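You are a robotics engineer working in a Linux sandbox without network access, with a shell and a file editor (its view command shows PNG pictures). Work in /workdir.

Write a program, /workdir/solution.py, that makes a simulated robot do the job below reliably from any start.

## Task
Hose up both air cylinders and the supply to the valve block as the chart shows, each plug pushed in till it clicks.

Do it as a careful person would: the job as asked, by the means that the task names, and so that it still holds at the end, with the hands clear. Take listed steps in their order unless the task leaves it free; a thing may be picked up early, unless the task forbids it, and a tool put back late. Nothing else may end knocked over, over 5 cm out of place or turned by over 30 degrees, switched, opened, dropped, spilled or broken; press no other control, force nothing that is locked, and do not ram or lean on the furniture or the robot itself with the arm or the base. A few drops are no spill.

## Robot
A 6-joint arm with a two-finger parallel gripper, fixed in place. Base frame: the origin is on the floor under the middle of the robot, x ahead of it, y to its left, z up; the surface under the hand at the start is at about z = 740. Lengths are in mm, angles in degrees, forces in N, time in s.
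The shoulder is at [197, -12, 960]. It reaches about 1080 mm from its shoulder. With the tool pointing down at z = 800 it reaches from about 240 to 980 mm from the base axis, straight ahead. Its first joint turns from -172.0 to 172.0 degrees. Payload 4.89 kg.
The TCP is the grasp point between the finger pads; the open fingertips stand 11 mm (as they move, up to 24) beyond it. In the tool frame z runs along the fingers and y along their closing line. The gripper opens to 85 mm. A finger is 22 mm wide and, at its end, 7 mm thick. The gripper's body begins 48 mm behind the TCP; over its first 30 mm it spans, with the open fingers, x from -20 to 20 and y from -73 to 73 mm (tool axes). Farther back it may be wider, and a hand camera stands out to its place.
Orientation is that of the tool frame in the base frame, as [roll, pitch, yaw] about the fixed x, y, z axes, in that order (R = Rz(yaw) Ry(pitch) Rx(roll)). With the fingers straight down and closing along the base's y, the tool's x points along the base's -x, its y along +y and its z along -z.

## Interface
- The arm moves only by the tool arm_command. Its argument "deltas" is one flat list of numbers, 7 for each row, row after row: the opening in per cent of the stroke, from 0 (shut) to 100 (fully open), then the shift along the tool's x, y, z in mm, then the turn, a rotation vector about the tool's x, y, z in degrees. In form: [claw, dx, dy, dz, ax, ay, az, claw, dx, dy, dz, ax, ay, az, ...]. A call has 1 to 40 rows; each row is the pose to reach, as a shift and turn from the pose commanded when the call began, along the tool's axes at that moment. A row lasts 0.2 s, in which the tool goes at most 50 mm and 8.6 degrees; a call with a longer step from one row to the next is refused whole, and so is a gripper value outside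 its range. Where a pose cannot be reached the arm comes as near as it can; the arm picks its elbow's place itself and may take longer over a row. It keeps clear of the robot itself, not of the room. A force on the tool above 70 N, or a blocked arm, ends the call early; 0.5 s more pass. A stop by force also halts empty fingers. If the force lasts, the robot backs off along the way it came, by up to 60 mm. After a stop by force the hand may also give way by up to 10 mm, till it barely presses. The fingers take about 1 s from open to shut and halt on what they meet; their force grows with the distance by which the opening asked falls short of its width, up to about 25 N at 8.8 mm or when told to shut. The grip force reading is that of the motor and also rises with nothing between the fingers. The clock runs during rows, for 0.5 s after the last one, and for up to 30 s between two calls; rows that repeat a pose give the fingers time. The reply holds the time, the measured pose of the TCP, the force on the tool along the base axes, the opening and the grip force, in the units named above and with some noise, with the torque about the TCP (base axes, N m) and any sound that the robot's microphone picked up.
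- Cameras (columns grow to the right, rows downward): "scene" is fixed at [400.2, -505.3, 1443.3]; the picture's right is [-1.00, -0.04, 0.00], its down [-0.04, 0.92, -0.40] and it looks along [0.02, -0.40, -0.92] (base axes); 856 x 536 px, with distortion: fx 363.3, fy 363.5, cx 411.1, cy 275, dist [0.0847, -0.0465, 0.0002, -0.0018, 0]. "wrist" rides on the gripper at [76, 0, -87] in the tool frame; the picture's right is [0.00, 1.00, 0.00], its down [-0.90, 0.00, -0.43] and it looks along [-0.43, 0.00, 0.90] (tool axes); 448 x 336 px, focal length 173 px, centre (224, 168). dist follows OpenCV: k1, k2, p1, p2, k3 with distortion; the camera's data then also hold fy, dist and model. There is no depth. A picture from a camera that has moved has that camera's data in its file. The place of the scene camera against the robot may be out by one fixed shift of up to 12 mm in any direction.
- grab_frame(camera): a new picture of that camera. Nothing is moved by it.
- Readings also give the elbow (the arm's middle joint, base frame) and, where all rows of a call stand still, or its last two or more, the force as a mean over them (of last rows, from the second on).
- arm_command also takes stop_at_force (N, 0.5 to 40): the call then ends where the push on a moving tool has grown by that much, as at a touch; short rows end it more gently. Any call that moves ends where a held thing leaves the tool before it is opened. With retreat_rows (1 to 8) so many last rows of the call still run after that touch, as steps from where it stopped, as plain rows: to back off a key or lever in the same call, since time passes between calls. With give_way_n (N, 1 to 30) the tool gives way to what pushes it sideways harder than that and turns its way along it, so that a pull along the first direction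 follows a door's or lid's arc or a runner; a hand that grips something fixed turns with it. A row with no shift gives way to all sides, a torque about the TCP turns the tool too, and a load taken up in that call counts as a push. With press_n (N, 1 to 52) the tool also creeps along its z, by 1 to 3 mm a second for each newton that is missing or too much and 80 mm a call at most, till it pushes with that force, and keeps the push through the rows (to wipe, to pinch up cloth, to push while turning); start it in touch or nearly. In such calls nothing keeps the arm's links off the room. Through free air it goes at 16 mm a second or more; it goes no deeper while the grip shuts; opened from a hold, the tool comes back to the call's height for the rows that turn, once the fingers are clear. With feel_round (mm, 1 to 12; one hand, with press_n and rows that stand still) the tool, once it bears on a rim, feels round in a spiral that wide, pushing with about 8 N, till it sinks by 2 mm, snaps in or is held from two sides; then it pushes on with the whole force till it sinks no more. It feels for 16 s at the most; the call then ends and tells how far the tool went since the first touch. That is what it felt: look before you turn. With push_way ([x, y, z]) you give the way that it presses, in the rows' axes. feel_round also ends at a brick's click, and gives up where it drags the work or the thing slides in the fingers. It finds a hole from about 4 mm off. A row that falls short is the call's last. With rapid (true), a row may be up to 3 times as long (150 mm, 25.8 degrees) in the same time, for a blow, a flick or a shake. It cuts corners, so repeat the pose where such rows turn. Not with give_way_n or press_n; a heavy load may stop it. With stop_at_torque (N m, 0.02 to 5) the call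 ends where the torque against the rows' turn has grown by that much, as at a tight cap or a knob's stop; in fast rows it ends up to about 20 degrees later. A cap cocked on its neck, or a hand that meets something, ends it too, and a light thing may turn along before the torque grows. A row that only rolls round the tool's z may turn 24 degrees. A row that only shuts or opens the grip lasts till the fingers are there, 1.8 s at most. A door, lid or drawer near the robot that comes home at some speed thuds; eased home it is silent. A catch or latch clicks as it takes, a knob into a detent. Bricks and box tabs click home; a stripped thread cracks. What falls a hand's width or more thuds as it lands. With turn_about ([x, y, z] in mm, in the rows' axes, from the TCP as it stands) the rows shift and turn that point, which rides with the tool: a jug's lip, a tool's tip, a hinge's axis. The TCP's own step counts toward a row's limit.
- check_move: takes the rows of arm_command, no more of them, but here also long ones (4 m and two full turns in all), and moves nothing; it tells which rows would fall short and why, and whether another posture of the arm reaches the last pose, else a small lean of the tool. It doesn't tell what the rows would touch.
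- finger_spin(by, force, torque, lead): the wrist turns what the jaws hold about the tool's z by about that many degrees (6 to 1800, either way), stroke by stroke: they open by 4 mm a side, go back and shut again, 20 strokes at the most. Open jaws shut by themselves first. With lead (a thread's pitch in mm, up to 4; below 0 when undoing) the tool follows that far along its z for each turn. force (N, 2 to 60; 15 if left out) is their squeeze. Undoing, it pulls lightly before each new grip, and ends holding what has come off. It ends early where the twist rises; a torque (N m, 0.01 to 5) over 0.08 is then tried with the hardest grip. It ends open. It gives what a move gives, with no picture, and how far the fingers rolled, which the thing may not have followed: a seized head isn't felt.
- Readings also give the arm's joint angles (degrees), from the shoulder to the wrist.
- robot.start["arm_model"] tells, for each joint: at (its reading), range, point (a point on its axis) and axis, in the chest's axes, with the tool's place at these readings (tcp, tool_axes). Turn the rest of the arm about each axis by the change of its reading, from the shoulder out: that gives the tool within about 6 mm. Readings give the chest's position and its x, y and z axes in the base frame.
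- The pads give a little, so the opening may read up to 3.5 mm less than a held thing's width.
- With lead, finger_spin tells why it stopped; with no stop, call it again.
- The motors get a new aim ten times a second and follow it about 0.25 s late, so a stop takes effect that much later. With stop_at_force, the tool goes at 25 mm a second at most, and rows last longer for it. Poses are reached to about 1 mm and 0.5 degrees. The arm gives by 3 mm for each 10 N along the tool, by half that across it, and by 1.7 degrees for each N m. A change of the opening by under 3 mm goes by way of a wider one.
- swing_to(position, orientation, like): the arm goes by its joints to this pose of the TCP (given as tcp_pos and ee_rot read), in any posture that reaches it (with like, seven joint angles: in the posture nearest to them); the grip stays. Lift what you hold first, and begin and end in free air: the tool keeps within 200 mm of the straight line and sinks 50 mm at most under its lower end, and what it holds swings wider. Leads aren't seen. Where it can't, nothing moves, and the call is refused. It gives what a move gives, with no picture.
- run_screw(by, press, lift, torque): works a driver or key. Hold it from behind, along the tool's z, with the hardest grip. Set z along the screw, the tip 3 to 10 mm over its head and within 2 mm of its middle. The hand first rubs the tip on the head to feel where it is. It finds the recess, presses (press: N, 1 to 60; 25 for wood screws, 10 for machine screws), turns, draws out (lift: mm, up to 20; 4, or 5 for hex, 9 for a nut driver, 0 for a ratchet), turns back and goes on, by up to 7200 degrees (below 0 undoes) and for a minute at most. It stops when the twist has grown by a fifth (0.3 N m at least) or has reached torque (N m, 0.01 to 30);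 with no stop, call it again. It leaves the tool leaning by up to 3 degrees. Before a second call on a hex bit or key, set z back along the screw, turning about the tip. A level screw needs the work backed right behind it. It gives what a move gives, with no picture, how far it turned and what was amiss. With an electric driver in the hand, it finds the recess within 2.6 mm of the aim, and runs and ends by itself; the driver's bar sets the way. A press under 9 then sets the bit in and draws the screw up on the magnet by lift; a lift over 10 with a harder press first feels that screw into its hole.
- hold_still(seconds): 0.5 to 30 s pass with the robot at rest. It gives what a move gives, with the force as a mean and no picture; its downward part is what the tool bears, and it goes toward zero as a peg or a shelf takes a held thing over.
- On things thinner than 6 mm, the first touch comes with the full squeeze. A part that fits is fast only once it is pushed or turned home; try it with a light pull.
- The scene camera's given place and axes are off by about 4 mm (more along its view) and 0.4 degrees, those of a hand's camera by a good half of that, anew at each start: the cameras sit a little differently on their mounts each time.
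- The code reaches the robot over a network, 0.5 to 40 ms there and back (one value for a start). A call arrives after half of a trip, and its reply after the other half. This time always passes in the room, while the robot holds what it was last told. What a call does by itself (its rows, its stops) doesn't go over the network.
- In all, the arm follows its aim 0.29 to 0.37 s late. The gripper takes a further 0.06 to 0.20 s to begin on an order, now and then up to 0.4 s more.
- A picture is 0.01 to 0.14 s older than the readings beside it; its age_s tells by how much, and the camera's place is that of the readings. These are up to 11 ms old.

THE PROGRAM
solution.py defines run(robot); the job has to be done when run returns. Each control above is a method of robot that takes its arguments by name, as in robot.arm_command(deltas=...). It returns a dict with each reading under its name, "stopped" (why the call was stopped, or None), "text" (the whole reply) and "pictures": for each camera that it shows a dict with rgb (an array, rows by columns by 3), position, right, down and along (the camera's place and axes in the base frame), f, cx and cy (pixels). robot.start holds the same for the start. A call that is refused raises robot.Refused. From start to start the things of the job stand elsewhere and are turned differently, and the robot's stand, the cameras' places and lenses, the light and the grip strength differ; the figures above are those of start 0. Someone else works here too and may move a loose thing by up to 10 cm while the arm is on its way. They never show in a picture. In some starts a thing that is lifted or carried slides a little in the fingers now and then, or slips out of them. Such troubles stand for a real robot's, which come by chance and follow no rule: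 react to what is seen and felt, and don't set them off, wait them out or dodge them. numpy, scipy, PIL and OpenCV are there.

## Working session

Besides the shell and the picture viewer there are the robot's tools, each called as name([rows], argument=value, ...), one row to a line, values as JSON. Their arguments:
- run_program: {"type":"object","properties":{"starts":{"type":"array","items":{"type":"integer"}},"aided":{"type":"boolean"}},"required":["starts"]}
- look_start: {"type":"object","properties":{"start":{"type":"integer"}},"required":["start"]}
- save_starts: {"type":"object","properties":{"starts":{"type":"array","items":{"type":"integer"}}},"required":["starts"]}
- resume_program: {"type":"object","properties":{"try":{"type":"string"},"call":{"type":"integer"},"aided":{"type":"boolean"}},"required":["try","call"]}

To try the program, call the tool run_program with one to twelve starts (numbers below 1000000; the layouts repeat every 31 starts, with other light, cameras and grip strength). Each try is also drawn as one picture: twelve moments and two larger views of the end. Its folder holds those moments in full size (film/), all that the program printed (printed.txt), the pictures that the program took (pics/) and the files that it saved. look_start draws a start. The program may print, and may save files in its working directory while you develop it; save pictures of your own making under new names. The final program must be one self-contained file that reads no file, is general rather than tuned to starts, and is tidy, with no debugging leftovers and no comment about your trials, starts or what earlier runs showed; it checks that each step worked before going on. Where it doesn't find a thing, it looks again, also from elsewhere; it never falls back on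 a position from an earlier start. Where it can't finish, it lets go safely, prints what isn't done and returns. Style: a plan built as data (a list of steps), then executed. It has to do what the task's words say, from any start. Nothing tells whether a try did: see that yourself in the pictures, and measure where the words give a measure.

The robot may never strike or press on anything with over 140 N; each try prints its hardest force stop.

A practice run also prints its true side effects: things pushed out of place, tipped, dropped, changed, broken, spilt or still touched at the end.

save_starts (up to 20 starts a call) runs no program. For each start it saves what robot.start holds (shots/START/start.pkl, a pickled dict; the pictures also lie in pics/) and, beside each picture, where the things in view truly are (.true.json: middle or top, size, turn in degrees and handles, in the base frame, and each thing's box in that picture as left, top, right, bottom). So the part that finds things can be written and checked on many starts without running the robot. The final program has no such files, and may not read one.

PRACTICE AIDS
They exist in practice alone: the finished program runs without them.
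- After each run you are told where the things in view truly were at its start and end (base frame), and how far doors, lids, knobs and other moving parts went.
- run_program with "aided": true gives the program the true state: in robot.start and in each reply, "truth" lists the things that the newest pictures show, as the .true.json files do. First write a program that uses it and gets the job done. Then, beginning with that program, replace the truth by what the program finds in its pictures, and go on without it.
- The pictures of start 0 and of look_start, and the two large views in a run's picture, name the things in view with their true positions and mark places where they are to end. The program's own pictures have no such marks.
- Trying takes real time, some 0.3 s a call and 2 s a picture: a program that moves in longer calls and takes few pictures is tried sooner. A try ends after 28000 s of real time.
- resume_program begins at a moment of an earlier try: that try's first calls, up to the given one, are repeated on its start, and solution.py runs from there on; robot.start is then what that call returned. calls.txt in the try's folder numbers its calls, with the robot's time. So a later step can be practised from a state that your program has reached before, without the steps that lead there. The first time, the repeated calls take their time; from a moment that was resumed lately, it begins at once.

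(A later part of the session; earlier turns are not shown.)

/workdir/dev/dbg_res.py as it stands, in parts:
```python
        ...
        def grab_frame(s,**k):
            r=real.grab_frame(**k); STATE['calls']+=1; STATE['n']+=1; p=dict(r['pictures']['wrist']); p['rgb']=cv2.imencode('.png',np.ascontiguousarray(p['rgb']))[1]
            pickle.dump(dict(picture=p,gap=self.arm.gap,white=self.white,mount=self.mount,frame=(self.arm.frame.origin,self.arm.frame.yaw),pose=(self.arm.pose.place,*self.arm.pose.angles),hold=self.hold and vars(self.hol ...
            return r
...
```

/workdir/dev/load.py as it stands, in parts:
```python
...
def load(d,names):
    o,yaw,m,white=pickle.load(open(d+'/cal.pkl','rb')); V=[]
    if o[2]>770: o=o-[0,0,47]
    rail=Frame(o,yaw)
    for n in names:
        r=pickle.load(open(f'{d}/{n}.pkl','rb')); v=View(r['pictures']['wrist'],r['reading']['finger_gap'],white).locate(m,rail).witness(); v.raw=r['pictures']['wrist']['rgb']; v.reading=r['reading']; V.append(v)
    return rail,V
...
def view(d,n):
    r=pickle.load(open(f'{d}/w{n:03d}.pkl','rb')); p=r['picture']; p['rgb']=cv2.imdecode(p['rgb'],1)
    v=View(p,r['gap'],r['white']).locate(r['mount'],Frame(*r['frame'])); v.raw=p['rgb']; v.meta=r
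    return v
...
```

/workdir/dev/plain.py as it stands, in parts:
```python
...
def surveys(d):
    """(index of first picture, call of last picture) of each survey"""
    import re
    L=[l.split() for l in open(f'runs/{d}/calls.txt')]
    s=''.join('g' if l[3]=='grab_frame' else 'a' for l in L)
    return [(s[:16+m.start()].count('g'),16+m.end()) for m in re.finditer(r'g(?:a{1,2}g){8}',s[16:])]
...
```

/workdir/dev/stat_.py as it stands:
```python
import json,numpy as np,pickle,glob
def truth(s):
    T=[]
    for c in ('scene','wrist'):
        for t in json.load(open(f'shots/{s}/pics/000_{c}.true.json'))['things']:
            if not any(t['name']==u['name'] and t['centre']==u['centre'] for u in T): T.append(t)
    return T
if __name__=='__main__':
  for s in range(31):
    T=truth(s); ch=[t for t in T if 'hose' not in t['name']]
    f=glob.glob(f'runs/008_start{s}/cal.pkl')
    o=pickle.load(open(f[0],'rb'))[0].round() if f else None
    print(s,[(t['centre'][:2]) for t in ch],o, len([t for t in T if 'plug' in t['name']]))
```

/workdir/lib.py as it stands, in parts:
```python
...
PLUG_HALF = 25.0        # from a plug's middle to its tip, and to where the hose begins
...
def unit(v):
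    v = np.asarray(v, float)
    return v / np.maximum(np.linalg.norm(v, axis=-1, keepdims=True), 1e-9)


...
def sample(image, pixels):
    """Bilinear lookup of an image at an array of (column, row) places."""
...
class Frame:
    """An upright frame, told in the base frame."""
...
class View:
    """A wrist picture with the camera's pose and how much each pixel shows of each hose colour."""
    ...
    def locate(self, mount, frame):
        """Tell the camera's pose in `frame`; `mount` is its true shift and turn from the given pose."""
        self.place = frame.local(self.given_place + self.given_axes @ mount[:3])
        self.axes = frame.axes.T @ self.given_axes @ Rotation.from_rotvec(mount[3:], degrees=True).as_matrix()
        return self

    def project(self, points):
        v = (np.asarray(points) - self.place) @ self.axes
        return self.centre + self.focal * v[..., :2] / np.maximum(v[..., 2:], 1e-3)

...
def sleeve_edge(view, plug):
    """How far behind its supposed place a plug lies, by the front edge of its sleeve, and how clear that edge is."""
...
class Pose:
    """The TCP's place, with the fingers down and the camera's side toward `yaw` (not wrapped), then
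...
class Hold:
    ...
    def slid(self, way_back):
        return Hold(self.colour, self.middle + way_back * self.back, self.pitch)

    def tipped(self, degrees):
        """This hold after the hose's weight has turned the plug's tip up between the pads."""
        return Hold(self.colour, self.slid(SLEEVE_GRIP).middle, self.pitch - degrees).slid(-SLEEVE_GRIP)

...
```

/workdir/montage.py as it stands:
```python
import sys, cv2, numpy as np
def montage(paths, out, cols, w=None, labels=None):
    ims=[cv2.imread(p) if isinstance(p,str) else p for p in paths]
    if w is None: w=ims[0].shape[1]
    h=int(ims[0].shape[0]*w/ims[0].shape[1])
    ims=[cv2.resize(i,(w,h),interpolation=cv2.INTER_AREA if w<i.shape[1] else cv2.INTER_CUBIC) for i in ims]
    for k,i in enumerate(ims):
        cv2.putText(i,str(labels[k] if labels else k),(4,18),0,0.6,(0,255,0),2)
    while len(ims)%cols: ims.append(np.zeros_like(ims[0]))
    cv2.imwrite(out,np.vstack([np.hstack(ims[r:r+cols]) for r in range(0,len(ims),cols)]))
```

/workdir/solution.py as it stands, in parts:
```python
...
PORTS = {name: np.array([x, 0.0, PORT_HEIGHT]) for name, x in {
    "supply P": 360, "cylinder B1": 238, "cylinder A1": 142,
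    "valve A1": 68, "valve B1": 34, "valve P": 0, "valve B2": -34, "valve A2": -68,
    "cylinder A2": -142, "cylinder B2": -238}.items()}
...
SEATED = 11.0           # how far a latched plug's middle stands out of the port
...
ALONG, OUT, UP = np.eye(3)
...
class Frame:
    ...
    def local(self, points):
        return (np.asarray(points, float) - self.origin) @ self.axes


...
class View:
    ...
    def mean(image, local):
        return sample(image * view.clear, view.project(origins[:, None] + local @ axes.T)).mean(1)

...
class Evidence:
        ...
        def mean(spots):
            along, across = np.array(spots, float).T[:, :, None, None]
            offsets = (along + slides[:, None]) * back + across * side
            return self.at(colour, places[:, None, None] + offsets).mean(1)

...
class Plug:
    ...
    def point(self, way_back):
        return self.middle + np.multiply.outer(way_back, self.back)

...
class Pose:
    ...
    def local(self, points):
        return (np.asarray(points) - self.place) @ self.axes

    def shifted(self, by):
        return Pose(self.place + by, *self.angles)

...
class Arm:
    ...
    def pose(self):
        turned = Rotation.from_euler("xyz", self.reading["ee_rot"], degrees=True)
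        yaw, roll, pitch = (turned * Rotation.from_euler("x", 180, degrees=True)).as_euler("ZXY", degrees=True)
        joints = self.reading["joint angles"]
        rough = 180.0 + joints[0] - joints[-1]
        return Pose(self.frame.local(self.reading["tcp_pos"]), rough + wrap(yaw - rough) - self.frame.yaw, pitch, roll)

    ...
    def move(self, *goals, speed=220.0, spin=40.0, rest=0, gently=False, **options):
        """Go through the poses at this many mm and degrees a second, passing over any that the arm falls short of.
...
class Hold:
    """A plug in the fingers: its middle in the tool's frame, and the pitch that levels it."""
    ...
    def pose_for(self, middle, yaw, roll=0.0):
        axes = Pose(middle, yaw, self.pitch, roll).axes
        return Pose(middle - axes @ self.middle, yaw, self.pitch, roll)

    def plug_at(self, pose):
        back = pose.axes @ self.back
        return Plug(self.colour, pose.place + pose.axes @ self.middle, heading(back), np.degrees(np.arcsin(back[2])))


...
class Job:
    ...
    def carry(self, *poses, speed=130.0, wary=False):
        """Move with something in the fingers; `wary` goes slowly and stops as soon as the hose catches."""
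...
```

View /workdir/v/a.png

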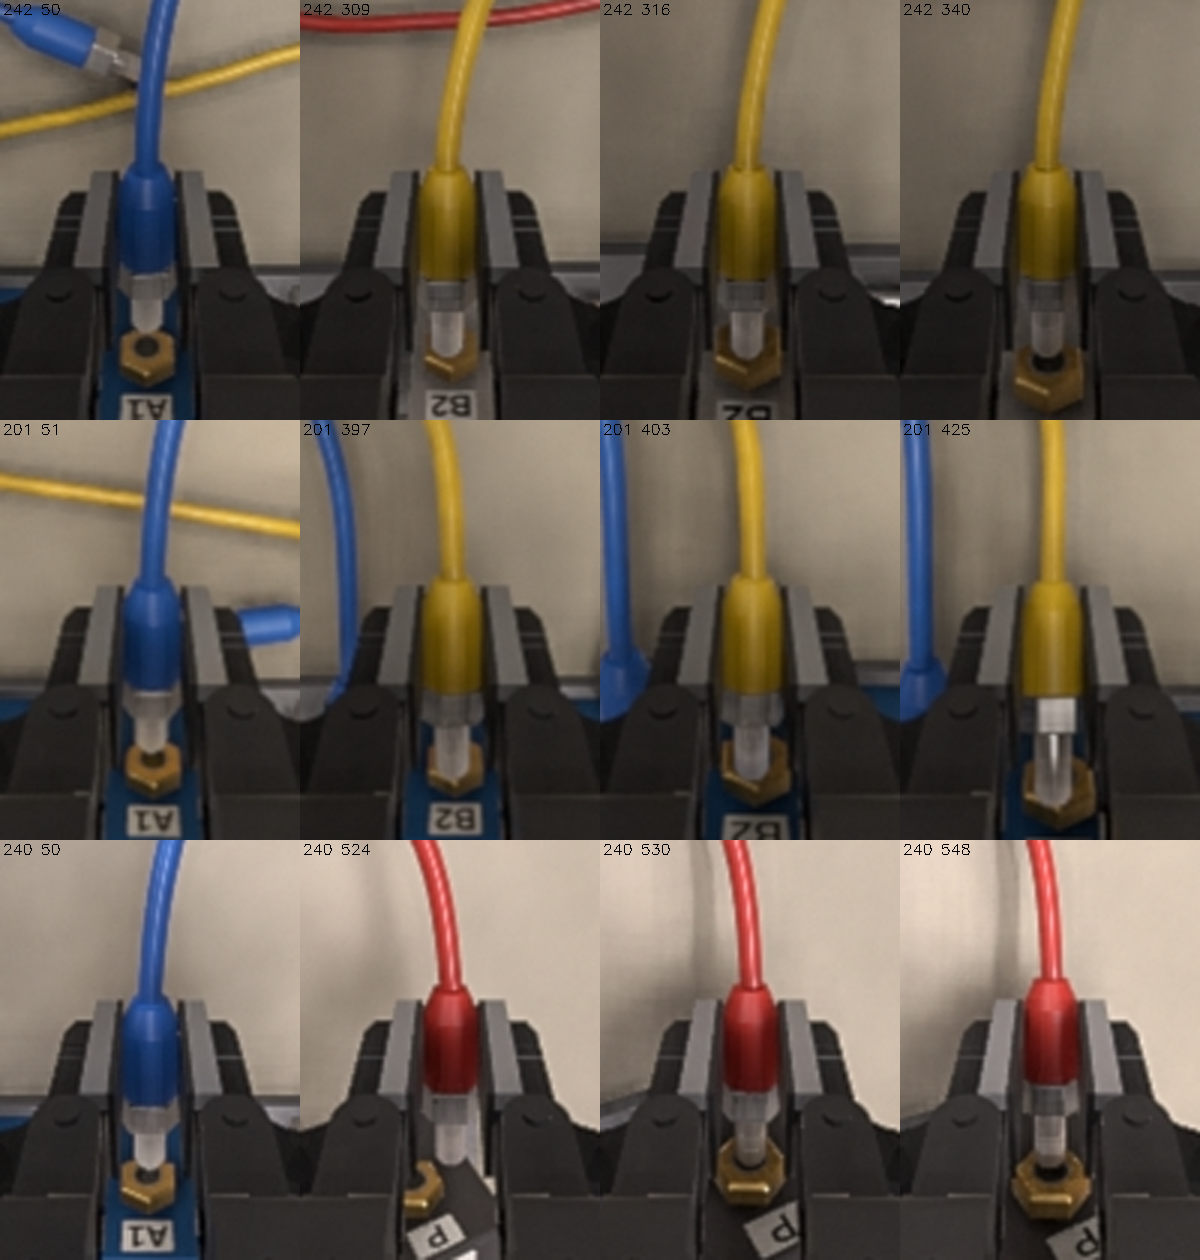

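```bash
cd /workdir && export PYTHONPATH=$PYTHONPATH:/workdir/dev:/workdir && python3 - <<'E'
from plain import *
from collections import Counter
c=Counter()
for d in sorted(os.listdir('runs')):
    if d[:3] in('024','028','033'):
        S=surveys(d)
        for (i,_),(j,_) in zip(S,S[1:]): c[j-i-9]+=1
print(sorted(c.items()))
E
cat dev/dbg.py; cat dev/ed.py; cat dev/res2.py; cat build.py; cat runs/034_start242/printed.txt; df -h /workdir | tail -1
```

```text
[(0, 82), (3, 51), (4, 327), (5, 23), (6, 3), (7, 4), (8, 1), (11, 1), (12, 5)]


import pickle, os, time, traceback, functools
np.set_printoptions(precision=1, suppress=True, linewidth=200)
KNOWN=['clock','tcp_pos','ee_rot','force','moment','finger_gap','grasp_force','joint angles','elbow',"joints allow a turn about the tool's z of",'chest position','chest axes','mean force']
LOG=open('log.txt','w',buffering=1); STATE={'n':0,'calls':0,'tag':'','job':None,'quiet':False}
def log(*a): print(*a,file=LOG)
def fmt(x):
    if isinstance(x,Pose): return 'Pose%s%s'%(x.place,x.angles)
    if isinstance(x,Plug): return 'Plug(%s %s y%.0f r%.1f s%.2f)'%(x.colour,x.middle,x.yaw,x.rise,x.score)
    if isinstance(x,Grip): return 'Grip(%s gap %.0f cost %.0f shove %.0f)'%(fmt(x.pose),x.gap,x.cost,np.linalg.norm(x.shove))
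    if isinstance(x,Pick): return 'Pick(%s %s %s lane %s)'%(fmt(x.plug),x.port,fmt(x.grip),x.lay and x.lay.lane)
    if isinstance(x,Shift): return 'Shift(%s w%.0f to %s run %s)'%(fmt(x.grip),x.width,fmt(x.goal),x.run and fmt(x.run[-1]))
    if isinstance(x,Hose): return 'Hose(%.1f)'%x.cost
    if isinstance(x,(Scene,View)): return type(x).__name__
    if isinstance(x,(tuple,list)): return '('+', '.join(map(fmt,x))+')'
    if isinstance(x,np.ndarray) and x.ndim==2: return 'curve to %s'%x[-1,:2]
    if isinstance(x,float): return '%.1f'%x
    return str(x)
_send=Arm.send
def send(self,rows,**o):
    r=_send(self,rows,**o); STATE['calls']+=1; L=self.reading
    extra=[x for x in L['text'].split('\n') if x.split(':')[0] not in KNOWN]
    if not STATE['quiet'] or extra or L['stopped']: log('    #%d t%.0f'%(STATE['calls'],L['clock']),fmt(self.pose),'F',self.force,'gap',L['finger_gap'],L['stopped'] or '',extra or '',o or '')
    return r
Arm.send=send
_look=Job.look
def look(self,pose=None):
    if pose is not None: self.arm.move(self.arm.within_reach(pose),rest=2)
    real=self.robot
    class Spy:
        def grab_frame(s,**k):
            r=real.grab_frame(**k); STATE['calls']+=1; STATE['n']+=1; p=dict(r['pictures']['wrist']); p['rgb']=cv2.imencode('.png',np.ascontiguousarray(p['rgb']))[1]
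            pickle.dump(dict(picture=p,gap=self.arm.gap,white=self.white,mount=self.mount,frame=(self.arm.frame.origin,self.arm.frame.yaw),pose=(self.arm.pose.place,*self.arm.pose.angles),hold=self.hold and vars(self.hold)),open('w%03d.pkl'%STATE['n'],'wb'))
            return r
    self.robot=Spy()
    try: return _look(self)
    finally: self.robot=real
Job.look=look
def spy(name,quiet=False):
    f=getattr(Job,name,None)
    if f is None: return
    @functools.wraps(f)
    def g(self,*a,**k):
        n=STATE['n']; q=STATE['quiet']; STATE['quiet']=quiet or q
        if name in('shift','press_again'): STATE.setdefault('notes',[]).append(name)
        log('>',name,*map(fmt,a),'[call %d]'%STATE['calls'])
        try: r=f(self,*a,**k)
        except Setback as e:
            log('!',name,e,'pics %d-%d'%(n+1,STATE['n']))
            if name=='plug_in': STATE.setdefault('notes',[]).append(a[0].colour[0]+':'+str(e)[:24])
            raise
        finally: STATE['quiet']=q
        if r is not None or STATE['n']>n: log('<',name,fmt(r),'pics %d-%d'%(n+1,STATE['n']) if STATE['n']>n else '')
        if name=='survey':
            r=self.scene
            log('   ',[(h.ends[0].colour[0],round(float(h.cost),1),h.ends[1].score>0) for h in r.hoses if h.cost>9 or not h.ends[1].score],{c[0]:round(float(m),1) for c,m in r.margins.items()},len(r.plugs),' '.join('%.1f'%p.middle[1] for e in r.fitted.values() for p in e))
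            pickle.dump(dict(pics=(n+1,STATE['n']),seated={(l.colour,l.ports):[p.port for p in e] for l,e in r.fitted.items()},hoses=[(h.ends[0].colour,h.path) for h in r.hoses],plugs=[(p.colour,p.middle,p.yaw,p.rise,p.score) for p in r.plugs]),open('s%03d.pkl'%(n+1),'wb'))
            return
        if name=='check_hold': log('    hold',self.hold.middle)
        if name=='find_ports': log('    frame',self.arm.frame,self.mount)
        return r
    setattr(Job,name,g)
for _n in ('find_ports','survey','look_closely'): spy(_n,True)
for _n in ('take','shift','bring_round','draw_out_and_lay','push_home','press','press_again','let_go','plug_in','check_hold'): spy(_n)
def spyf(name):
    f=globals()[name]
    def g(*a):
        r=f(*a); log('=',name,fmt(r)); return r
    globals()[name]=g
for _n in ('pick_first_end','pick_second_end','plan_shift'): spyf(_n)
_carry=Job.carry
def carry(self,*p,**k):
    try: return _carry(self,*p,**k)
    finally:
        if SNAP and self.hold and self.hold.colour=='red': self.robot.grab_frame(camera='scene'); STATE['calls']+=1
Job.carry=carry
SNAP=False
_run=run
def run(robot):
    t=time.time()
    try: _run(robot)
    except Exception: log(traceback.format_exc()); print(traceback.format_exc()[-600:])
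    print('wall %.0f cpu %.0f pics %d'%(time.time()-t,time.process_time(),STATE['n']),STATE.get('notes',''))
def sub(path, old, new, count=1):
    s=open(path).read(); assert old in s, (path, old[:60]); open(path,'w').write(s.replace(old,new,count))
def between(path, a, b, new):
    s=open(path).read(); i=s.index(a); j=s.index(b,i) if b else len(s); open(path,'w').write(s[:i]+new+s[j:])
# usage: res2.py RUN:surveyIndex ... ; resume build from plain or debug runs; stops once one more plug is in
from plain import *
T={}
for a in sys.argv[1:]:
    d,n=a.split(':'); F,rail,mount,white=setup(d); i,c=surveys(d)[int(n)]
    c0=calls(d)[i][0]-2; t=[float(l.split()[1]) for l in open(f'runs/{d}/calls.txt')][c0-1]
    T[t]=(rail.origin.tolist(),float(rail.yaw),mount.tolist(),np.asarray(white).tolist()); print(d,'call',c0,t)
open('dev/dbg_res.py','w').write(open('dev/dbg.py').read()+'''
RESUME=%r
def preset(job):
    job.latched=set(PORTS)
    o,y,m,w=RESUME[min(RESUME,key=lambda t:abs(t-job.robot.start['clock']))]
    job.arm.frame,job.mount,job.white=Frame(np.array(o),y),np.array(m),np.array(w,np.float32)
PLAN[0]=Step('preset',preset)
_ph=Job.push_home
def ph(self,*a):
    _ph(self,*a); raise RuntimeError('enough')
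Job.push_home=ph
_run2=_run
def _run(robot):
    try: _run2(robot)
    except RuntimeError as e: print(e)
'''%T)
os.system('python3 build.py dev/dbg_res.py')
import sys,glob
def build(parts,out):
    open(out,'w').write(''.join(open(p).read() for p in parts))
if __name__=='__main__':
    build(sorted(glob.glob('src/*.py'))+sys.argv[1:],'solution.py')
    build(sorted(glob.glob('src/*.py')),'lib.py')
cylinder B2 Pose(place=array([-238.8,   72.9,   90.2]), yaw=np.float64(89.99500987037294), pitch=np.float64(-0.20000030461532217), roll=np.float64(-0.09999939076516438)) gap 14.8
believed [-12.5   0.   17.2] -0.20000030461532217
true [-12.5  -0.2  14.8 102.   31.8] {'name': 'yellow hose plug', 'centre': [261.0, -466.0, 816.0], 'size': [15.0, 17.0, 50.0], 'yaw': 174.0, 'tilt': 102, 'foot_top_z': [800.0, 832.0]}
/dev/vda        252G  7.0G   75G   9% /
```

```bash
cd /workdir && cat > dev/collect.py <<'E'

import pickle
np.set_printoptions(precision=1, suppress=True, linewidth=200)
REC=[]; RNG=np.random.default_rng(5)
def shots(job,seat):
    arm=job.arm; P=[];R=[];Q=[]
    for d in (34,27.33,20.67):
        arm.move(seat.shifted(d*OUT+(d-20.67)*0.05*UP),speed=30,rest=2)
        r=job.robot.grab_frame(camera='wrist'); p=dict(r['pictures']['wrist']); p['rgb']=cv2.imencode('.png',np.ascontiguousarray(p['rgb']))[1]
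        T=r['truth']; T=T if isinstance(T,list) else T['things']
        t=min((t for t in T if 'plug' in t['name']),key=lambda t:np.linalg.norm(arm.frame.local(t['centre'])-arm.pose.place))
        R.append(np.r_[arm.pose.local(arm.frame.local(t['centre'])),arm.pose.pitch-(t['tilt']-90)]); P.append(p); Q.append((arm.pose.place,*arm.pose.angles))
    m=np.mean(R,0)
    REC.append(dict(pics=P,poses=Q,true=m,hold=vars(job.hold),gap=arm.gap,white=job.white,mount=job.mount,frame=(arm.frame.origin,arm.frame.yaw)))
    pickle.dump(REC,open('rec.pkl','wb'))
    return Hold(job.hold.colour,m[:3]*(1,0,1),m[3])
_ph=Job.push_home
def ph(self,port,roll):
    arm,middle=self.arm,PORTS[port]+SEATED*OUT
    self.carry(self.hold.pose_for(middle+34*OUT+3*UP,90.0,roll),speed=80)
    true=shots(self,self.hold.pose_for(middle,90.0,roll))
    if not roll:
        for k in range(2):
            if true.pitch<self.hold.pitch-14: break
            over=self.hold.pose_for(middle,90.0,roll)
            tip=true.plug_at(over).point(-25.0)
            at=over.shifted(PORTS[port]+(0,-3.5,17)-tip)
            arm.move(at.shifted(15*OUT),speed=40); arm.move(at,speed=20,rest=1)
            arm.move(at.shifted(-(3+RNG.uniform(3,9))*UP),speed=10,rest=2)
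            arm.move(at,at.shifted(20*OUT),speed=30)
            true=shots(self,self.hold.pose_for(middle,90.0,roll))
    self.hold=true
    _ph(self,port,roll)
Job.push_home=ph
E
python3 build.py dev/collect.py
```

```text
(no output)
```

run_program(starts=[230,240,219,201], aided=true)

```text
start 230: the program ran to its end; ended at 1280 s after 785 calls; force stops 0; side effects: none; picture: runs/039_start230/film.png
truly, at the start (base frame, mm): red air hose middle [534.0, -479.0, 743.0]; red hose plug middle [838.0, -400.0, 747.0], turned 19.0 degrees; red hose plug middle [228.0, -556.0, 747.0], turned 19.0 degrees; yellow air hose middle [556.0, -429.0, 746.0]; yellow hose plug middle [766.0, -506.0, 748.0], turned 144.0 degrees; yellow hose plug middle [329.0, -416.0, 747.0], turned 4.0 degrees; yellow air hose middle [336.0, -437.0, 745.0]; yellow hose plug middle [566.0, -434.0, 747.0], turned 94.0 degrees; yellow hose plug middle [106.0, -431.0, 747.0], turned -93.0 degrees; blue air hose middle [622.0, -567.0, 744.0]; blue hose plug middle [781.0, -553.0, 747.0], turned 5.0 degrees; blue hose plug middle [462.0, -580.0, 747.0], turned 4.0 degrees; blue air hose middle [253.0, -486.0, 744.0]; blue hose plug middle [410.0, -458.0, 747.0], turned 7.0 degrees; blue hose plug middle [99.0, -529.0, 747.0], turned 25.0 degrees
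truly, at the end (base frame, mm): red air hose middle [582.0, -479.0, 761.0]; red hose plug middle [760.0, -618.0, 787.0], turned -1.0 degrees; red hose plug middle [400.0, -618.0, 787.0], turned -179.0 degrees; yellow air hose middle [536.0, -505.0, 766.0]; yellow hose plug middle [638.0, -618.0, 787.0], turned -2.0 degrees; yellow hose plug middle [434.0, -618.0, 787.0], turned 177.0 degrees; yellow air hose middle [263.0, -506.0, 768.0]; yellow hose plug middle [366.0, -618.0, 787.0], turned 0.0 degrees; yellow hose plug middle [162.0, -618.0, 787.0], turned 0.0 degrees; blue air hose middle [507.0, -530.0, 780.0]; blue hose plug middle [468.0, -618.0, 787.0], turned -1.0 degrees; blue hose plug middle [542.0, -618.0, 787.0], turned 0.0 degrees; blue air hose middle [297.0, -530.0, 780.0]; blue hose plug middle [332.0, -618.0, 787.0], turned 8.0 degrees; blue hose plug middle [258.0, -618.0, 787.0], turned 160.0 degrees
All five hoses are plugged in at both ends.

start 240: the program ran to its end; ended at 1458 s after 909 calls; force stops 0; side effects: none; picture: runs/039_start240/film.png
truly, at the start (base frame, mm): red air hose middle [466.0, -280.0, 743.0]; red hose plug middle [781.0, -284.0, 747.0], turned 1.0 degrees; red hose plug middle [151.0, -275.0, 747.0], turned 1.0 degrees; yellow air hose middle [657.0, -334.0, 744.0]; yellow hose plug middle [887.0, -344.0, 747.0], turned 1.0 degrees; yellow hose plug middle [427.0, -324.0, 747.0], turned 0.0 degrees; yellow air hose middle [348.0, -466.0, 749.0]; yellow hose plug middle [478.0, -645.0, 748.0], turned 26.0 degrees; yellow hose plug middle [154.0, -357.0, 747.0], turned -108.0 degrees; blue air hose middle [726.0, -373.0, 744.0]; blue hose plug middle [886.0, -383.0, 747.0], turned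 -4.0 degrees; blue hose plug middle [567.0, -356.0, 747.0], turned -11.0 degrees; blue air hose middle [436.0, -471.0, 744.0]; blue hose plug middle [596.0, -472.0, 747.0], turned -2.0 degrees; blue hose plug middle [276.0, -471.0, 747.0], turned -3.0 degrees
truly, at the end (base frame, mm): red air hose middle [732.0, -379.0, 761.0]; red hose plug middle [910.0, -518.0, 787.0], turned -1.0 degrees; red hose plug middle [550.0, -518.0, 787.0], turned 75.0 degrees; yellow air hose middle [686.0, -405.0, 766.0]; yellow hose plug middle [788.0, -518.0, 787.0], turned -177.0 degrees; yellow hose plug middle [584.0, -518.0, 787.0], turned 179.0 degrees; yellow air hose middle [414.0, -406.0, 769.0]; yellow hose plug middle [516.0, -518.0, 787.0], turned 0.0 degrees; yellow hose plug middle [312.0, -518.0, 787.0], turned 0.0 degrees; blue air hose middle [444.0, -430.0, 780.0]; blue hose plug middle [482.0, -518.0, 787.0], turned -179.0 degrees; blue hose plug middle [408.0, -518.0, 787.0], turned -180.0 degrees; blue air hose middle [657.0, -430.0, 779.0]; blue hose plug middle [692.0, -518.0, 787.0], turned -179.0 degrees; blue hose plug middle [618.0, -518.0, 787.0], turned 178.0 degrees
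Setback with the blue hose from valve A1 to cylinder A1: it slipped out of the fingers.
Setback with the blue hose from valve A2 to cylinder A2: something is in the fingers' way.
Setback with the yellow hose from valve B2 to cylinder B2: something is in the fingers' way.
All five hoses are plugged in at both ends.

start 219: the program ran to its end; ended at 1286 s after 798 calls; force stops 0; side effects: none; picture: runs/039_start219/film.png
truly, at the start (base frame, mm): red air hose middle [536.0, -359.0, 743.0]; red hose plug middle [851.0, -369.0, 747.0], turned 5.0 degrees; red hose plug middle [221.0, -349.0, 747.0], turned -1.0 degrees; yellow air hose middle [668.0, -463.0, 744.0]; yellow hose plug middle [898.0, -476.0, 747.0], turned 3.0 degrees; yellow hose plug middle [439.0, -450.0, 747.0], turned 0.0 degrees; yellow air hose middle [466.0, -386.0, 745.0]; yellow hose plug middle [693.0, -351.0, 748.0], turned -169.0 degrees; yellow hose plug middle [238.0, -413.0, 747.0], turned 9.0 degrees; blue air hose middle [530.0, -517.0, 744.0]; blue hose plug middle [690.0, -504.0, 747.0], turned 4.0 degrees; blue hose plug middle [371.0, -529.0, 747.0], turned 4.0 degrees; blue air hose middle [206.0, -500.0, 744.0]; blue hose plug middle [365.0, -481.0, 747.0], turned 6.0 degrees; blue hose plug middle [47.0, -519.0, 747.0], turned 6.0 degrees
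truly, at the end (base frame, mm): red air hose middle [631.0, -429.0, 761.0]; red hose plug middle [810.0, -568.0, 787.0], turned -1.0 degrees; red hose plug middle [450.0, -568.0, 787.0], turned 1.0 degrees; yellow air hose middle [585.0, -456.0, 764.0]; yellow hose plug middle [688.0, -568.0, 787.0], turned -169.0 degrees; yellow hose plug middle [484.0, -568.0, 787.0], turned 2.0 degrees; yellow air hose middle [314.0, -455.0, 767.0]; yellow hose plug middle [416.0, -568.0, 787.0], turned -177.0 degrees; yellow hose plug middle [212.0, -568.0, 787.0], turned 3.0 degrees; blue air hose middle [555.0, -480.0, 780.0]; blue hose plug middle [592.0, -568.0, 787.0], turned -180.0 degrees; blue hose plug middle [518.0, -568.0, 787.0], turned -180.0 degrees; blue air hose middle [347.0, -480.0, 780.0]; blue hose plug middle [308.0, -568.0, 787.0], turned -1.0 degrees; blue hose plug middle [382.0, -568.0, 787.0], turned 0.0 degrees
All five hoses are plugged in at both ends.

start 201: the program ran to its end; ended at 1394 s after 858 calls; force stops 0; side effects: none; picture: runs/039_start201/film.png
truly, at the start (base frame, mm): red air hose middle [700.0, -287.0, 743.0]; red hose plug middle [1014.0, -268.0, 747.0], turned 6.0 degrees; red hose plug middle [385.0, -306.0, 747.0], turned 5.0 degrees; yellow air hose middle [575.0, -458.0, 745.0]; yellow hose plug middle [805.0, -462.0, 747.0], turned 5.0 degrees; yellow hose plug middle [350.0, -420.0, 748.0], turned 164.0 degrees; yellow air hose middle [603.0, -356.0, 744.0]; yellow hose plug middle [833.0, -367.0, 747.0], turned 3.0 degrees; yellow hose plug middle [374.0, -344.0, 747.0], turned 0.0 degrees; blue air hose middle [860.0, -473.0, 744.0]; blue hose plug middle [1018.0, -446.0, 747.0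], turned 5.0 degrees; blue hose plug middle [702.0, -500.0, 747.0], turned 12.0 degrees; blue air hose middle [323.0, -464.0, 744.0]; blue hose plug middle [468.0, -397.0, 747.0], turned 25.0 degrees; blue hose plug middle [171.0, -513.0, 747.0], turned 11.0 degrees
truly, at the end (base frame, mm): red air hose middle [783.0, -379.0, 761.0]; red hose plug middle [600.0, -518.0, 787.0], turned -180.0 degrees; red hose plug middle [960.0, -518.0, 787.0], turned 180.0 degrees; yellow air hose middle [465.0, -405.0, 767.0]; yellow hose plug middle [362.0, -518.0, 787.0], turned 1.0 degrees; yellow hose plug middle [566.0, -518.0, 787.0], turned 167.0 degrees; yellow air hose middle [737.0, -405.0, 767.0]; yellow hose plug middle [838.0, -518.0, 787.0], turned -1.0 degrees; yellow hose plug middle [634.0, -518.0, 787.0], turned 180.0 degrees; blue air hose middle [494.0, -430.0, 785.0]; blue hose plug middle [532.0, -518.0, 787.0], turned 0.0 degrees; blue hose plug middle [458.0, -518.0, 787.0], turned 0.0 degrees; blue air hose middle [704.0, -429.0, 779.0]; blue hose plug middle [742.0, -518.0, 787.0], turned -175.0 degrees; blue hose plug middle [668.0, -518.0, 787.0], turned 3.0 degrees
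Setback with the blue hose from valve A1 to cylinder A1: something is in the fingers' way.
Setback with the blue hose from valve A2 to cylinder A2: the hose is caught.
All five hoses are plugged in at both ends.
```

```bash
cd /workdir && export PYTHONPATH=$PYTHONPATH:/workdir/dev:/workdir && cat > dev/rec.py <<'E'
from load import *
def records(pat='runs/039_*/rec.pkl'):
    out=[]
    for f in sorted(glob.glob(pat)):
        for r in pickle.load(open(f,'rb')):
            V=[]
            for p in r['pics']:
                p['rgb']=cv2.imdecode(p['rgb'],1); v=View(p,r['gap'],r['white']).locate(r['mount'],Frame(*r['frame'])); v.raw=p['rgb']; V.append(v)
            r['views']=V; r['poses']=[Pose(*q) for q in r['poses']]; r['hold']=Hold(**r['hold']); r['name']=f.split('/')[1][9:]
            r['truehold']=Hold(r['hold'].colour,r['true'][:3]*(1,0,1),r['true'][3]); out.append(r)
    return out
if __name__=='__main__':
    R=records(); print(len(R))
    for i,r in enumerate(R):
        h,t=r['hold'],r['truehold']
        print(i,r['name'],h.colour[0],'p%.0f r%.0f'%(h.pitch,r['poses'][0].roll),'tip %.1f'%(h.pitch-t.pitch),'pivot',t.slid(12).middle[::2]-h.slid(12).middle[::2],'y %.1f'%r['true'][1],end=' | ' if i%2==0 else '\n')
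    tiles=[]
    for r in R[::5][:20]:
        I=np.array([v.raw for v in r['views']],float)[:,190:270,204:244]
        d=np.clip(np.ptp(I,0)*3,0,255)
        tiles.append(cv2.resize(np.uint8(np.hstack([*I,d])[...,::-1]),None,fx=2.4,fy=2.4,interpolation=cv2.INTER_CUBIC))
    cv2.imwrite('v/a.png',np.vstack([np.hstack(tiles[k:k+4]) for k in range(0,20,4)]))
E
python3 dev/rec.py
```

```text
107
0 201 b p0 r0 tip 3.4 pivot [-0.7  0.7] y 0.1 | 1 201 b p0 r0 tip 11.1 pivot [-0.2 -0. ] y -0.0
2 201 b p0 r-0 tip 16.0 pivot [-0.6 -0.8] y 0.1 | 3 201 b p-0 r0 tip 0.6 pivot [ 0.5 -0.1] y 0.2
4 201 b p-0 r-0 tip 4.6 pivot [ 0.4 -0.7] y 0.2 | 5 201 b p-0 r-0 tip 9.1 pivot [ 0.5 -1. ] y 0.0
6 201 b p0 r0 tip 1.3 pivot [ 0.1 -0.1] y -0.3 | 7 201 b p0 r0 tip 4.0 pivot [-0.1 -0.2] y -0.1
8 201 b p0 r0 tip 8.0 pivot [ 0.3 -0.4] y -0.1 | 9 201 b p0 r0 tip -0.2 pivot [ 0.3 -0.5] y -0.1
10 201 b p0 r-0 tip 6.1 pivot [-0.  -1.1] y 0.1 | 11 201 b p0 r0 tip 12.0 pivot [ 0.1 -1.2] y 0.1
12 201 y p0 r-10 tip 0.0 pivot [-1.   0.8] y -0.2 | 13 201 y p0 r-0 tip 0.0 pivot [-1.   0.1] y -0.3
14 201 y p0 r-0 tip 0.1 pivot [-0.4  0.5] y -0.2 | 15 201 y p0 r-0 tip 9.0 pivot [-0.4 -0. ] y 0.2
16 201 y p0 r0 tip 0.3 pivot [-0.2  0. ] y -0.3 | 17 201 y p0 r0 tip 6.0 pivot [-0.4 -0.6] y -0.1
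18 201 y p0 r-0 tip 8.7 pivot [-0.3 -0.6] y -0.1 | 19 201 y p-0 r0 tip 3.0 pivot [-0.6  0.4] y -0.3
20 201 y p-0 r-0 tip 7.0 pivot [-0.2  0. ] y 0.3 | 21 201 y p-0 r-0 tip 15.9 pivot [-0.6 -0.3] y -0.3
22 201 r p0 r-42 tip 0.4 pivot [-0.5 -0. ] y -0.2 | 23 201 r p-0 r-0 tip 1.4 pivot [ 0.5 -0.5] y 0.0
24 201 r p-0 r0 tip 9.0 pivot [ 0.2 -0.5] y -0.1 | 25 201 r p-0 r0 tip 15.1 pivot [ 0.3 -1.2] y -0.1
26 219 b p-0 r-0 tip 1.0 pivot [-1.  -0.7] y 0.1 | 27 219 b p-0 r-0 tip 10.0 pivot [-0.9 -0.8] y 0.1
28 219 b p-0 r-0 tip 16.1 pivot [-2.6 -0.6] y -0.2 | 29 219 b p-0 r0 tip -0.0 pivot [-0.3 -1. ] y -0.0
30 219 b p-0 r-0 tip 7.1 pivot [-0.4 -1.6] y -0.2 | 31 219 b p-0 r0 tip 10.9 pivot [-0.4 -1. ] y 0.0
32 219 b p0 r0 tip 8.4 pivot [-0.3  0.6] y 0.3 | 33 219 b p0 r-0 tip 9.0 pivot [-0.5  0.5] y 0.1
34 219 b p0 r-0 tip 13.9 pivot [-0.5  0.1] y -0.1 | 35 219 b p10 r-0 tip -1.9 pivot [-0.3 -1.5] y -0.1
36 219 b p10 r0 tip 3.9 pivot [-0.5 -0.3] y -0.2 | 37 219 b p10 r0 tip 4.4 pivot [-0.9 -0.3] y 0.2
38 219 y p-0 r0 tip 1.9 pivot [-2.1  0.3] y 0.0 | 39 219 y p-0 r-0 tip 4.7 pivot [-2.1  0.5] y 0.2
40 219 y p-0 r-0 tip 13.0 pivot [-1.7 -0.3] y -0.1 | 41 219 y p-0 r0 tip 0.7 pivot [-2.2 -0.6] y -0.0
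42 219 y p-0 r0 tip 9.4 pivot [-1.9 -1.2] y -0.1 | 43 219 y p-0 r0 tip 14.4 pivot [-1.5 -1.4] y -0.0
44 219 y p0 r-0 tip 4.0 pivot [-1.7  0.1] y -0.2 | 45 219 y p0 r0 tip 9.0 pivot [-1.5 -0.5] y -0.3
46 219 y p0 r0 tip 18.0 pivot [-1.5 -1.1] y -0.0 | 47 219 y p0 r0 tip 1.9 pivot [-1.9 -0.5] y 0.3
48 219 y p0 r-0 tip 11.1 pivot [-1.7 -0.6] y -0.0 | 49 219 y p0 r-0 tip 18.0 pivot [-1.5 -1.2] y 0.0
50 219 r p-0 r-10 tip 2.0 pivot [-1.2  0.2] y -0.1 | 51 219 r p1 r0 tip 1.4 pivot [-2.  -0.2] y 0.2
52 219 r p1 r-0 tip 6.2 pivot [-2.  -0.4] y 0.1 | 53 219 r p1 r0 tip 11.0 pivot [-1.8 -1. ] y -0.0
54 230 b p0 r0 tip 14.0 pivot [-7.2  8.5] y -0.1 | 55 230 b p5 r-0 tip 8.1 pivot [-2.9  3.7] y 0.3
56 230 b p5 r0 tip 14.3 pivot [-2.3  3.1] y -0.0 | 57 230 b p0 r-0 tip 0.0 pivot [-1.   0.1] y -0.0
58 230 b p0 r0 tip 7.1 pivot [-1. -0.] y 0.1 | 59 230 b p0 r-0 tip 10.6 pivot [-0.8 -0.5] y 0.0
60 230 b p-0 r0 tip -0.1 pivot [-0.  -0.5] y 0.0 | 61 230 b p-0 r0 tip 2.0 pivot [ 0.7 -0.7] y -0.1
62 230 b p-0 r0 tip 2.0 pivot [ 0.  -0.6] y 0.1 | 63 230 y p10 r0 tip 2.6 pivot [-1.   0.2] y 0.3
64 230 y p10 r-0 tip 8.2 pivot [-0.8  1.1] y -0.1 | 65 230 y p10 r0 tip 13.1 pivot [-1.   1.3] y -0.4
66 230 y p28 r0 tip 2.1 pivot [-0.5 -0. ] y 0.4 | 67 230 y p28 r0 tip 5.9 pivot [-0.1  0.3] y 0.3
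68 230 y p28 r-0 tip 12.3 pivot [-0.7 -0.3] y -0.1 | 69 230 y p-0 r0 tip -1.9 pivot [-0.2 -0.7] y 0.2
70 230 y p-0 r0 tip 5.0 pivot [-0.3 -1. ] y -0.5 | 71 230 y p-0 r0 tip 11.0 pivot [-0.4 -1.3] y -0.1
72 230 y p0 r0 tip -0.1 pivot [-0.7  0.3] y 0.1 | 73 230 y p0 r-0 tip 0.1 pivot [-0.2 -0.1] y 0.2
74 230 y p0 r-0 tip 4.0 pivot [-0.4  0.1] y 0.1 | 75 230 r p-0 r-10 tip 0.0 pivot [-0.9  0.6] y 0.1
76 230 r p0 r-0 tip 1.0 pivot [-1.   0.7] y 0.0 | 77 230 r p0 r-0 tip 7.9 pivot [-1. -0.] y -0.2
78 230 r p0 r0 tip 15.1 pivot [-0.8  0.1] y -0.1 | 79 240 b p-0 r-0 tip 3.8 pivot [ 0.1 -0.6] y -0.2
80 240 b p-0 r0 tip 12.0 pivot [ 0.5 -0.9] y -0.1 | 81 240 b p-0 r-0 tip 17.7 pivot [ 0.3 -1.2] y -0.2
82 240 b p-0 r-0 tip 0.0 pivot [ 1.  -0.6] y 0.1 | 83 240 b p-0 r0 tip 2.9 pivot [ 0.7 -0.8] y -0.1
84 240 b p-0 r0 tip 3.0 pivot [ 1.1 -0.8] y -0.3 | 85 240 b p-0 r-0 tip 3.1 pivot [ 1.  -0.6] y 0.2
86 240 b p-0 r-0 tip 3.9 pivot [ 0.5 -0.1] y -0.2 | 87 240 b p-0 r-0 tip 7.6 pivot [ 0.7 -0.3] y 0.1
88 240 b p0 r-0 tip -0.0 pivot [ 0.3 -1.3] y 0.0 | 89 240 b p0 r0 tip 5.0 pivot [ 0.5 -0.7] y 0.0
90 240 b p0 r-0 tip 5.7 pivot [ 0.4 -1.3] y 0.3 | 91 240 y p0 r0 tip -0.2 pivot [-0.3 -0.6] y -0.2
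92 240 y p0 r0 tip -0.1 pivot [-0.5 -0.1] y 0.0 | 93 240 y p0 r-0 tip 8.7 pivot [-0.1 -0.4] y 0.1
94 240 y p-1 r0 tip 1.0 pivot [-0.2 -0.5] y -0.2 | 95 240 y p-1 r-0 tip 6.0 pivot [-0.5 -0.6] y 0.3
96 240 y p-1 r-0 tip 7.3 pivot [-0.1 -0.9] y -0.0 | 97 240 y p10 r0 tip 7.0 pivot [-1.2  1.4] y -0.1
98 240 y p10 r-0 tip 12.0 pivot [-1.2  1.4] y 0.0 | 99 240 y p10 r-0 tip 21.4 pivot [-1.2  0.2] y 0.3
100 240 y p0 r-0 tip 1.0 pivot [-0.2 -0.4] y -0.0 | 101 240 y p0 r-0 tip 9.1 pivot [-0.2 -0.9] y 0.1
102 240 y p0 r-0 tip 18.0 pivot [ 0.4 -0.9] y 0.1 | 103 240 r p0 r-28 tip 0.7 pivot [ 1.  -0.7] y 0.3
104 240 r p0 r0 tip 0.1 pivot [0.6 0.1] y 0.2 | 105 240 r p0 r-0 tip 1.8 pivot [ 0.1 -0.1] y -0.2
106 240 r p0 r0 tip 5.0 pivot [ 0.4 -0.4] y -0.0 | 
```

View /workdir/v/a.png

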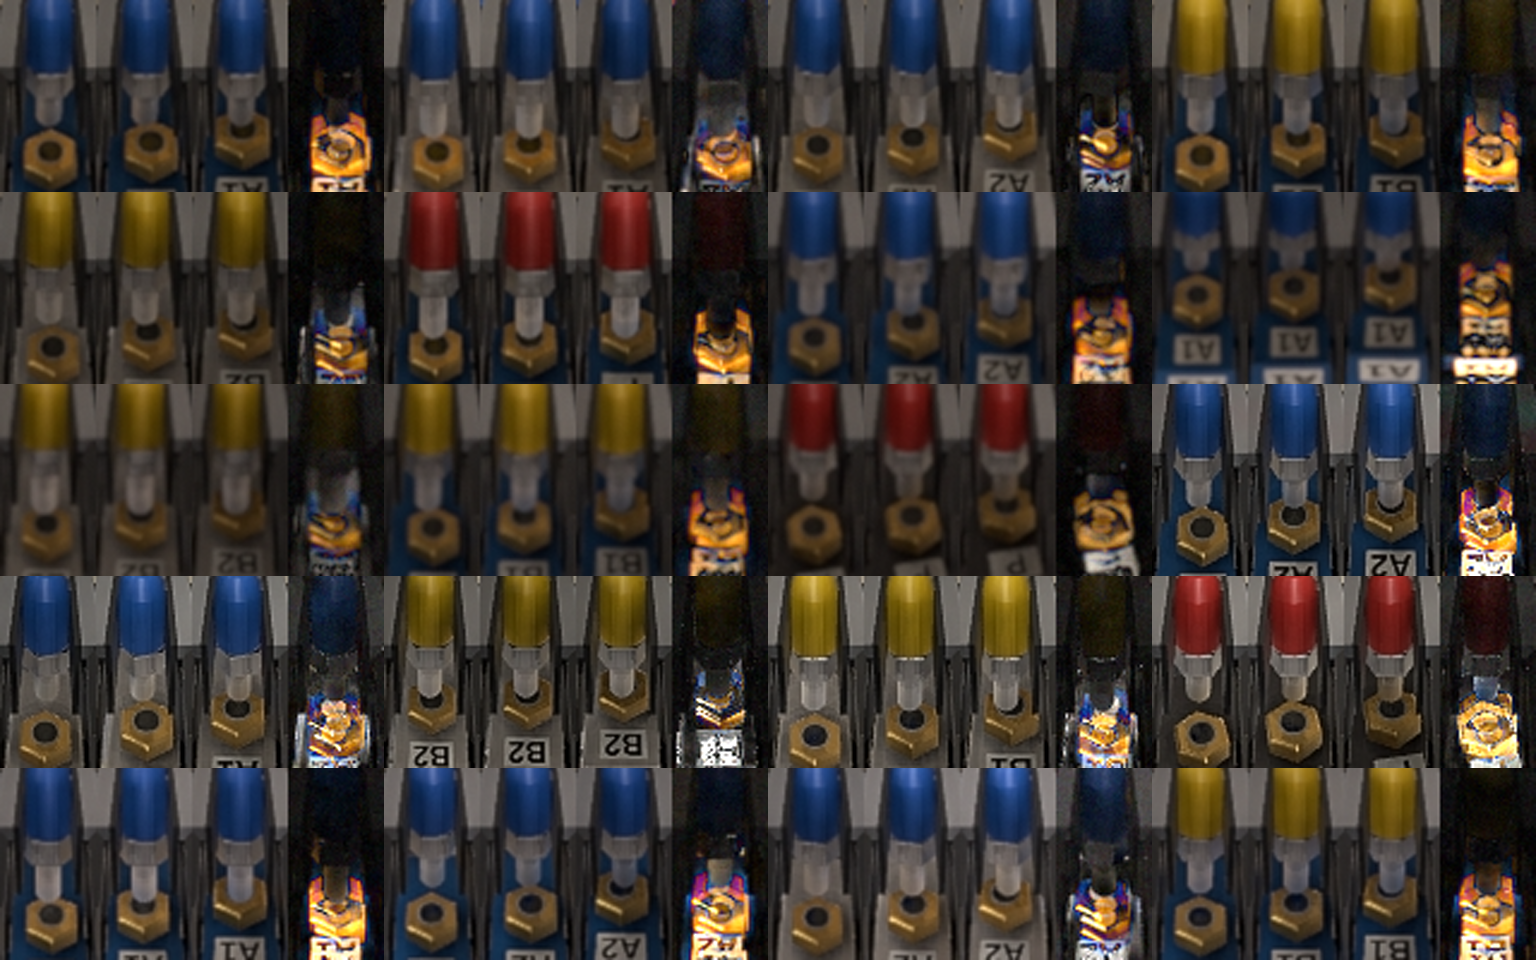

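```bash
cd /workdir && export PYTHONPATH=$PYTHONPATH:/workdir/dev:/workdir && cat > dev/t9.py <<'E'
from rec import *
R=records()
def nipple_rise(view,brass,plug,r=3.0,thr=0.5):
    rises=np.arange(-8,22,0.25)
    side=unit(np.cross(view.place-plug.middle,plug.back)); up=np.cross(plug.back,side)
    line=plug.point(-PLUG_HALF)+np.outer(r+rises,up)
    b=np.mean([sample(brass,view.project(line+w*side)) for w in (-1,0,1)],0)
    edges=np.flatnonzero((b[1:]>thr)&(b[:-1]<=thr))
    return (rises[edges[0]] if len(edges) else np.nan),b
rows=[]
prof=[]
for i,r in enumerate(R):
    V,pose,t=r['views'],r['poses'][-1],r['truehold']
    brass=np.max([v.brass for v in V],0)
    rise,b=nipple_rise(V[-1],brass,t.plug_at(pose))
    s,c=sleeve_edge(V[-1],t.plug_at(pose))
    rows.append((i,r['hold'].pitch,r['hold'].pitch-t.pitch,rise,s,c)); prof.append(b)
A=np.array(rows)
for n in ('201','219','230','240'):
    k=[r['name']==n for r in R]; print(n,'rise',A[k,3],'\n   sleeve %.2f+-%.2f'%(A[k,4].mean(),A[k,4].std()))
cv2.imwrite('v/a.png',cv2.resize(np.uint8(255*np.array(prof)),None,fx=6,fy=6,interpolation=cv2.INTER_NEAREST))
print(R[54]['hold'],R[54]['truehold'])
E
python3 dev/t9.py
```

```text
201 rise [-0.2  1.5 -0.2  0.   0.   0.5  3.8  1.2  0.8  0.5  0.2  1.   0.  -1.   0.8  0.5  0.   0.2  0.5  2.2  0.8  0.2 -0.5  0.   0.2  1. ] 
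   sleeve 0.11+-0.32
219 rise [-1.5 -0.2 -1.5  4.8  0.8  0.5  0.5 -1.  -1.2 -0.8 -0.5 -0.8 -1.  -0.2 -1.   2.  -1.  -0.5 -0.2 -0.8 -1.2 -2.2  0.  -0.5 -4.   1.8  0.  -1.5] 
   sleeve 1.42+-0.51
230 rise [-0.2 -0.5 -0.2 -1.  -0.5 -0.5 -0.8 -0.8 -1.  -1.2 -0.8 -0.2  2.5  0.8 -0.2 -3.8  0.2  0.  -0.2 -0.2  1.8  nan -0.5 -0.5  0. ] 
   sleeve 0.51+-0.30
240 rise [-0.2  0.2  0.5  0.   1.2  2.5  0.5  1.8  1.8 -4.8  1.2  0.5 -1.5 -0.8  0.2  0.5  2.   1.   1.5  0.2 -0.2  0.2  0.8  1.2 -3.   1.   4.5  1.8] 
   sleeve 0.15+-0.41
Hold(colour='blue', middle=array([-4.1,  0. , 17.1]), pitch=np.float64(0.102713054392165)) Hold(colour='blue', middle=array([-10.9,  -0. ,  22.7]), pitch=np.float64(-13.899999086132972))
```

View /workdir/v/a.png

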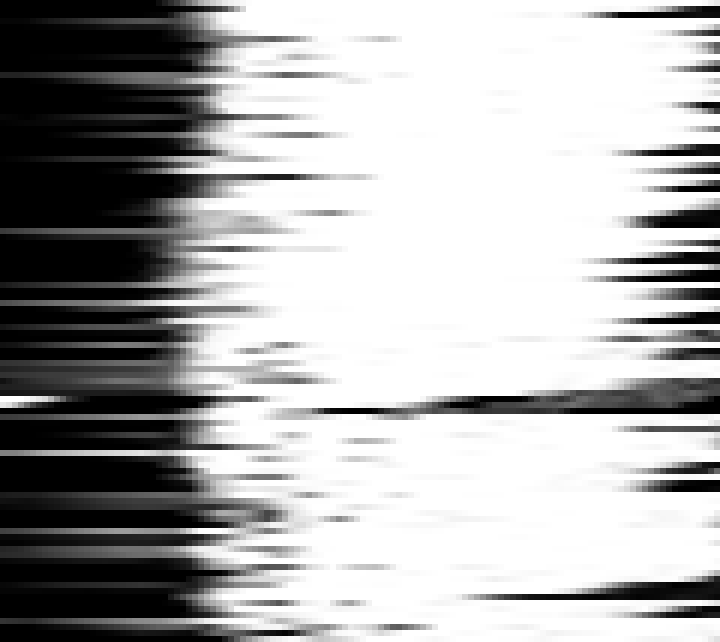

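```bash
cd /workdir && export PYTHONPATH=$PYTHONPATH:/workdir/dev:/workdir && cat > dev/t9.py <<'E'
from rec import *
import sys
R=records(sys.argv[1] if len(sys.argv)>1 else 'runs/039_*/rec.pkl')
def warmth(v,mode):
    rgb=np.float32(v.raw)/v.white; rgb*=v.white[1]/np.median(v.raw[v.clear>0][:,1])
    r,g,b=cv2.split(np.float32(rgb))
    return {'lin':r-b,'norm':(r-b)/(rgb.max(2)+0.15),'clip':v.brass,'half':(r-b)/(rgb.max(2)+0.6)}[mode]
def nipple_rise(view,brass,plug,r,w):
    rises=np.arange(-8,20,0.25)
    side=unit(np.cross(view.place-plug.middle,plug.back)); up=np.cross(plug.back,side)
    line=plug.point(-PLUG_HALF)+np.outer(r+rises,up)
    b=np.mean([sample(brass,view.project(line+w*side)) for w in (-1,0,1)],0)
    total=np.r_[0,np.cumsum(b)]; at=np.arange(w,len(rises)-w)
    step=(total[at+w]-2*total[at]+total[at-w])/w-1.0*np.maximum(0,total[at]/at-b[:8].mean())
    return rises[at[step.argmax()]],step.max()
def estimate(r,mode,rad,w,use=slice(None)):
    V,pose,h=r['views'][use],r['poses'][use][-1],r['hold']
    brass=np.max([warmth(v,mode) for v in V],0)
    for k in range(4):
        h=h.slid(sleeve_edge(V[-1],h.plug_at(pose))[0])
        rise,c=nipple_rise(V[-1],brass,h.plug_at(pose),rad,w)
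        h=h.tipped(np.degrees(rise/30))
    return h,c
def err(r,h):
    t=r['truehold']; pose=h.pose_for(np.zeros(3),90.)
    return np.r_[(t.plug_at(pose).point(-25.)-h.plug_at(pose).point(-25.))[1:],t.pitch-h.pitch]
if __name__=='__main__':
  ok=np.array([r['hold'].pitch<25 for r in R])
  for mode in ('lin','half','norm','clip'):
    for w in (8,14,20):
        E=np.array([err(r,estimate(r,mode,3.5,w)[0]) for r in R])[ok]
        m=np.median(E,0); print(mode,w,'median',m,'p50,80,95 z',np.percentile(np.abs(E[:,1]-m[1]),(50,80,95)),'ang',np.percentile(np.abs(E[:,2]-m[2]),(50,80,95)))
E
python3 dev/t9.py
```

```text
lin 8 median [-0.2 -0.2  1. ] p50,80,95 z [1.  2.2 6.2] ang [1.2 2.8 8.6]
lin 14 median [-0.1  0.1  0.9] p50,80,95 z [1.1 2.4 7.4] ang [1.4 3.4 9.8]
lin 20 median [-0.1 -0.1  0.9] p50,80,95 z [1.  3.  7.3] ang [ 1.2  4.2 10.5]
half 8 median [-0.2 -0.2  0.9] p50,80,95 z [0.9 1.9 5.9] ang [1.2 2.4 8.8]
half 14 median [-0.1  0.   0.6] p50,80,95 z [1.  2.1 6.8] ang [ 1.3  3.  10.4]
half 20 median [-0.1  0.1  0.5] p50,80,95 z [1.  2.8 7.7] ang [ 1.4  4.7 10.4]
norm 8 median [-0.2 -0.   0.8] p50,80,95 z [0.8 1.7 5.5] ang [1.1 2.3 6.8]
norm 14 median [-0.2  0.1  0.5] p50,80,95 z [0.9 2.  6.8] ang [ 1.4  2.6 10.9]
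norm 20 median [-0.1  0.1  0.4] p50,80,95 z [0.9 2.6 7.4] ang [ 1.3  3.8 11.4]
clip 8 median [-0.1 -0.   0.5] p50,80,95 z [0.7 1.7 5.6] ang [1.  2.  7.1]
clip 14 median [-0.1  0.2  0.1] p50,80,95 z [0.7 1.8 6.3] ang [1.3 2.5 9.2]
clip 20 median [-0.   0.2  0.2] p50,80,95 z [0.8 2.3 6.7] ang [ 1.3  3.6 10.7]
```

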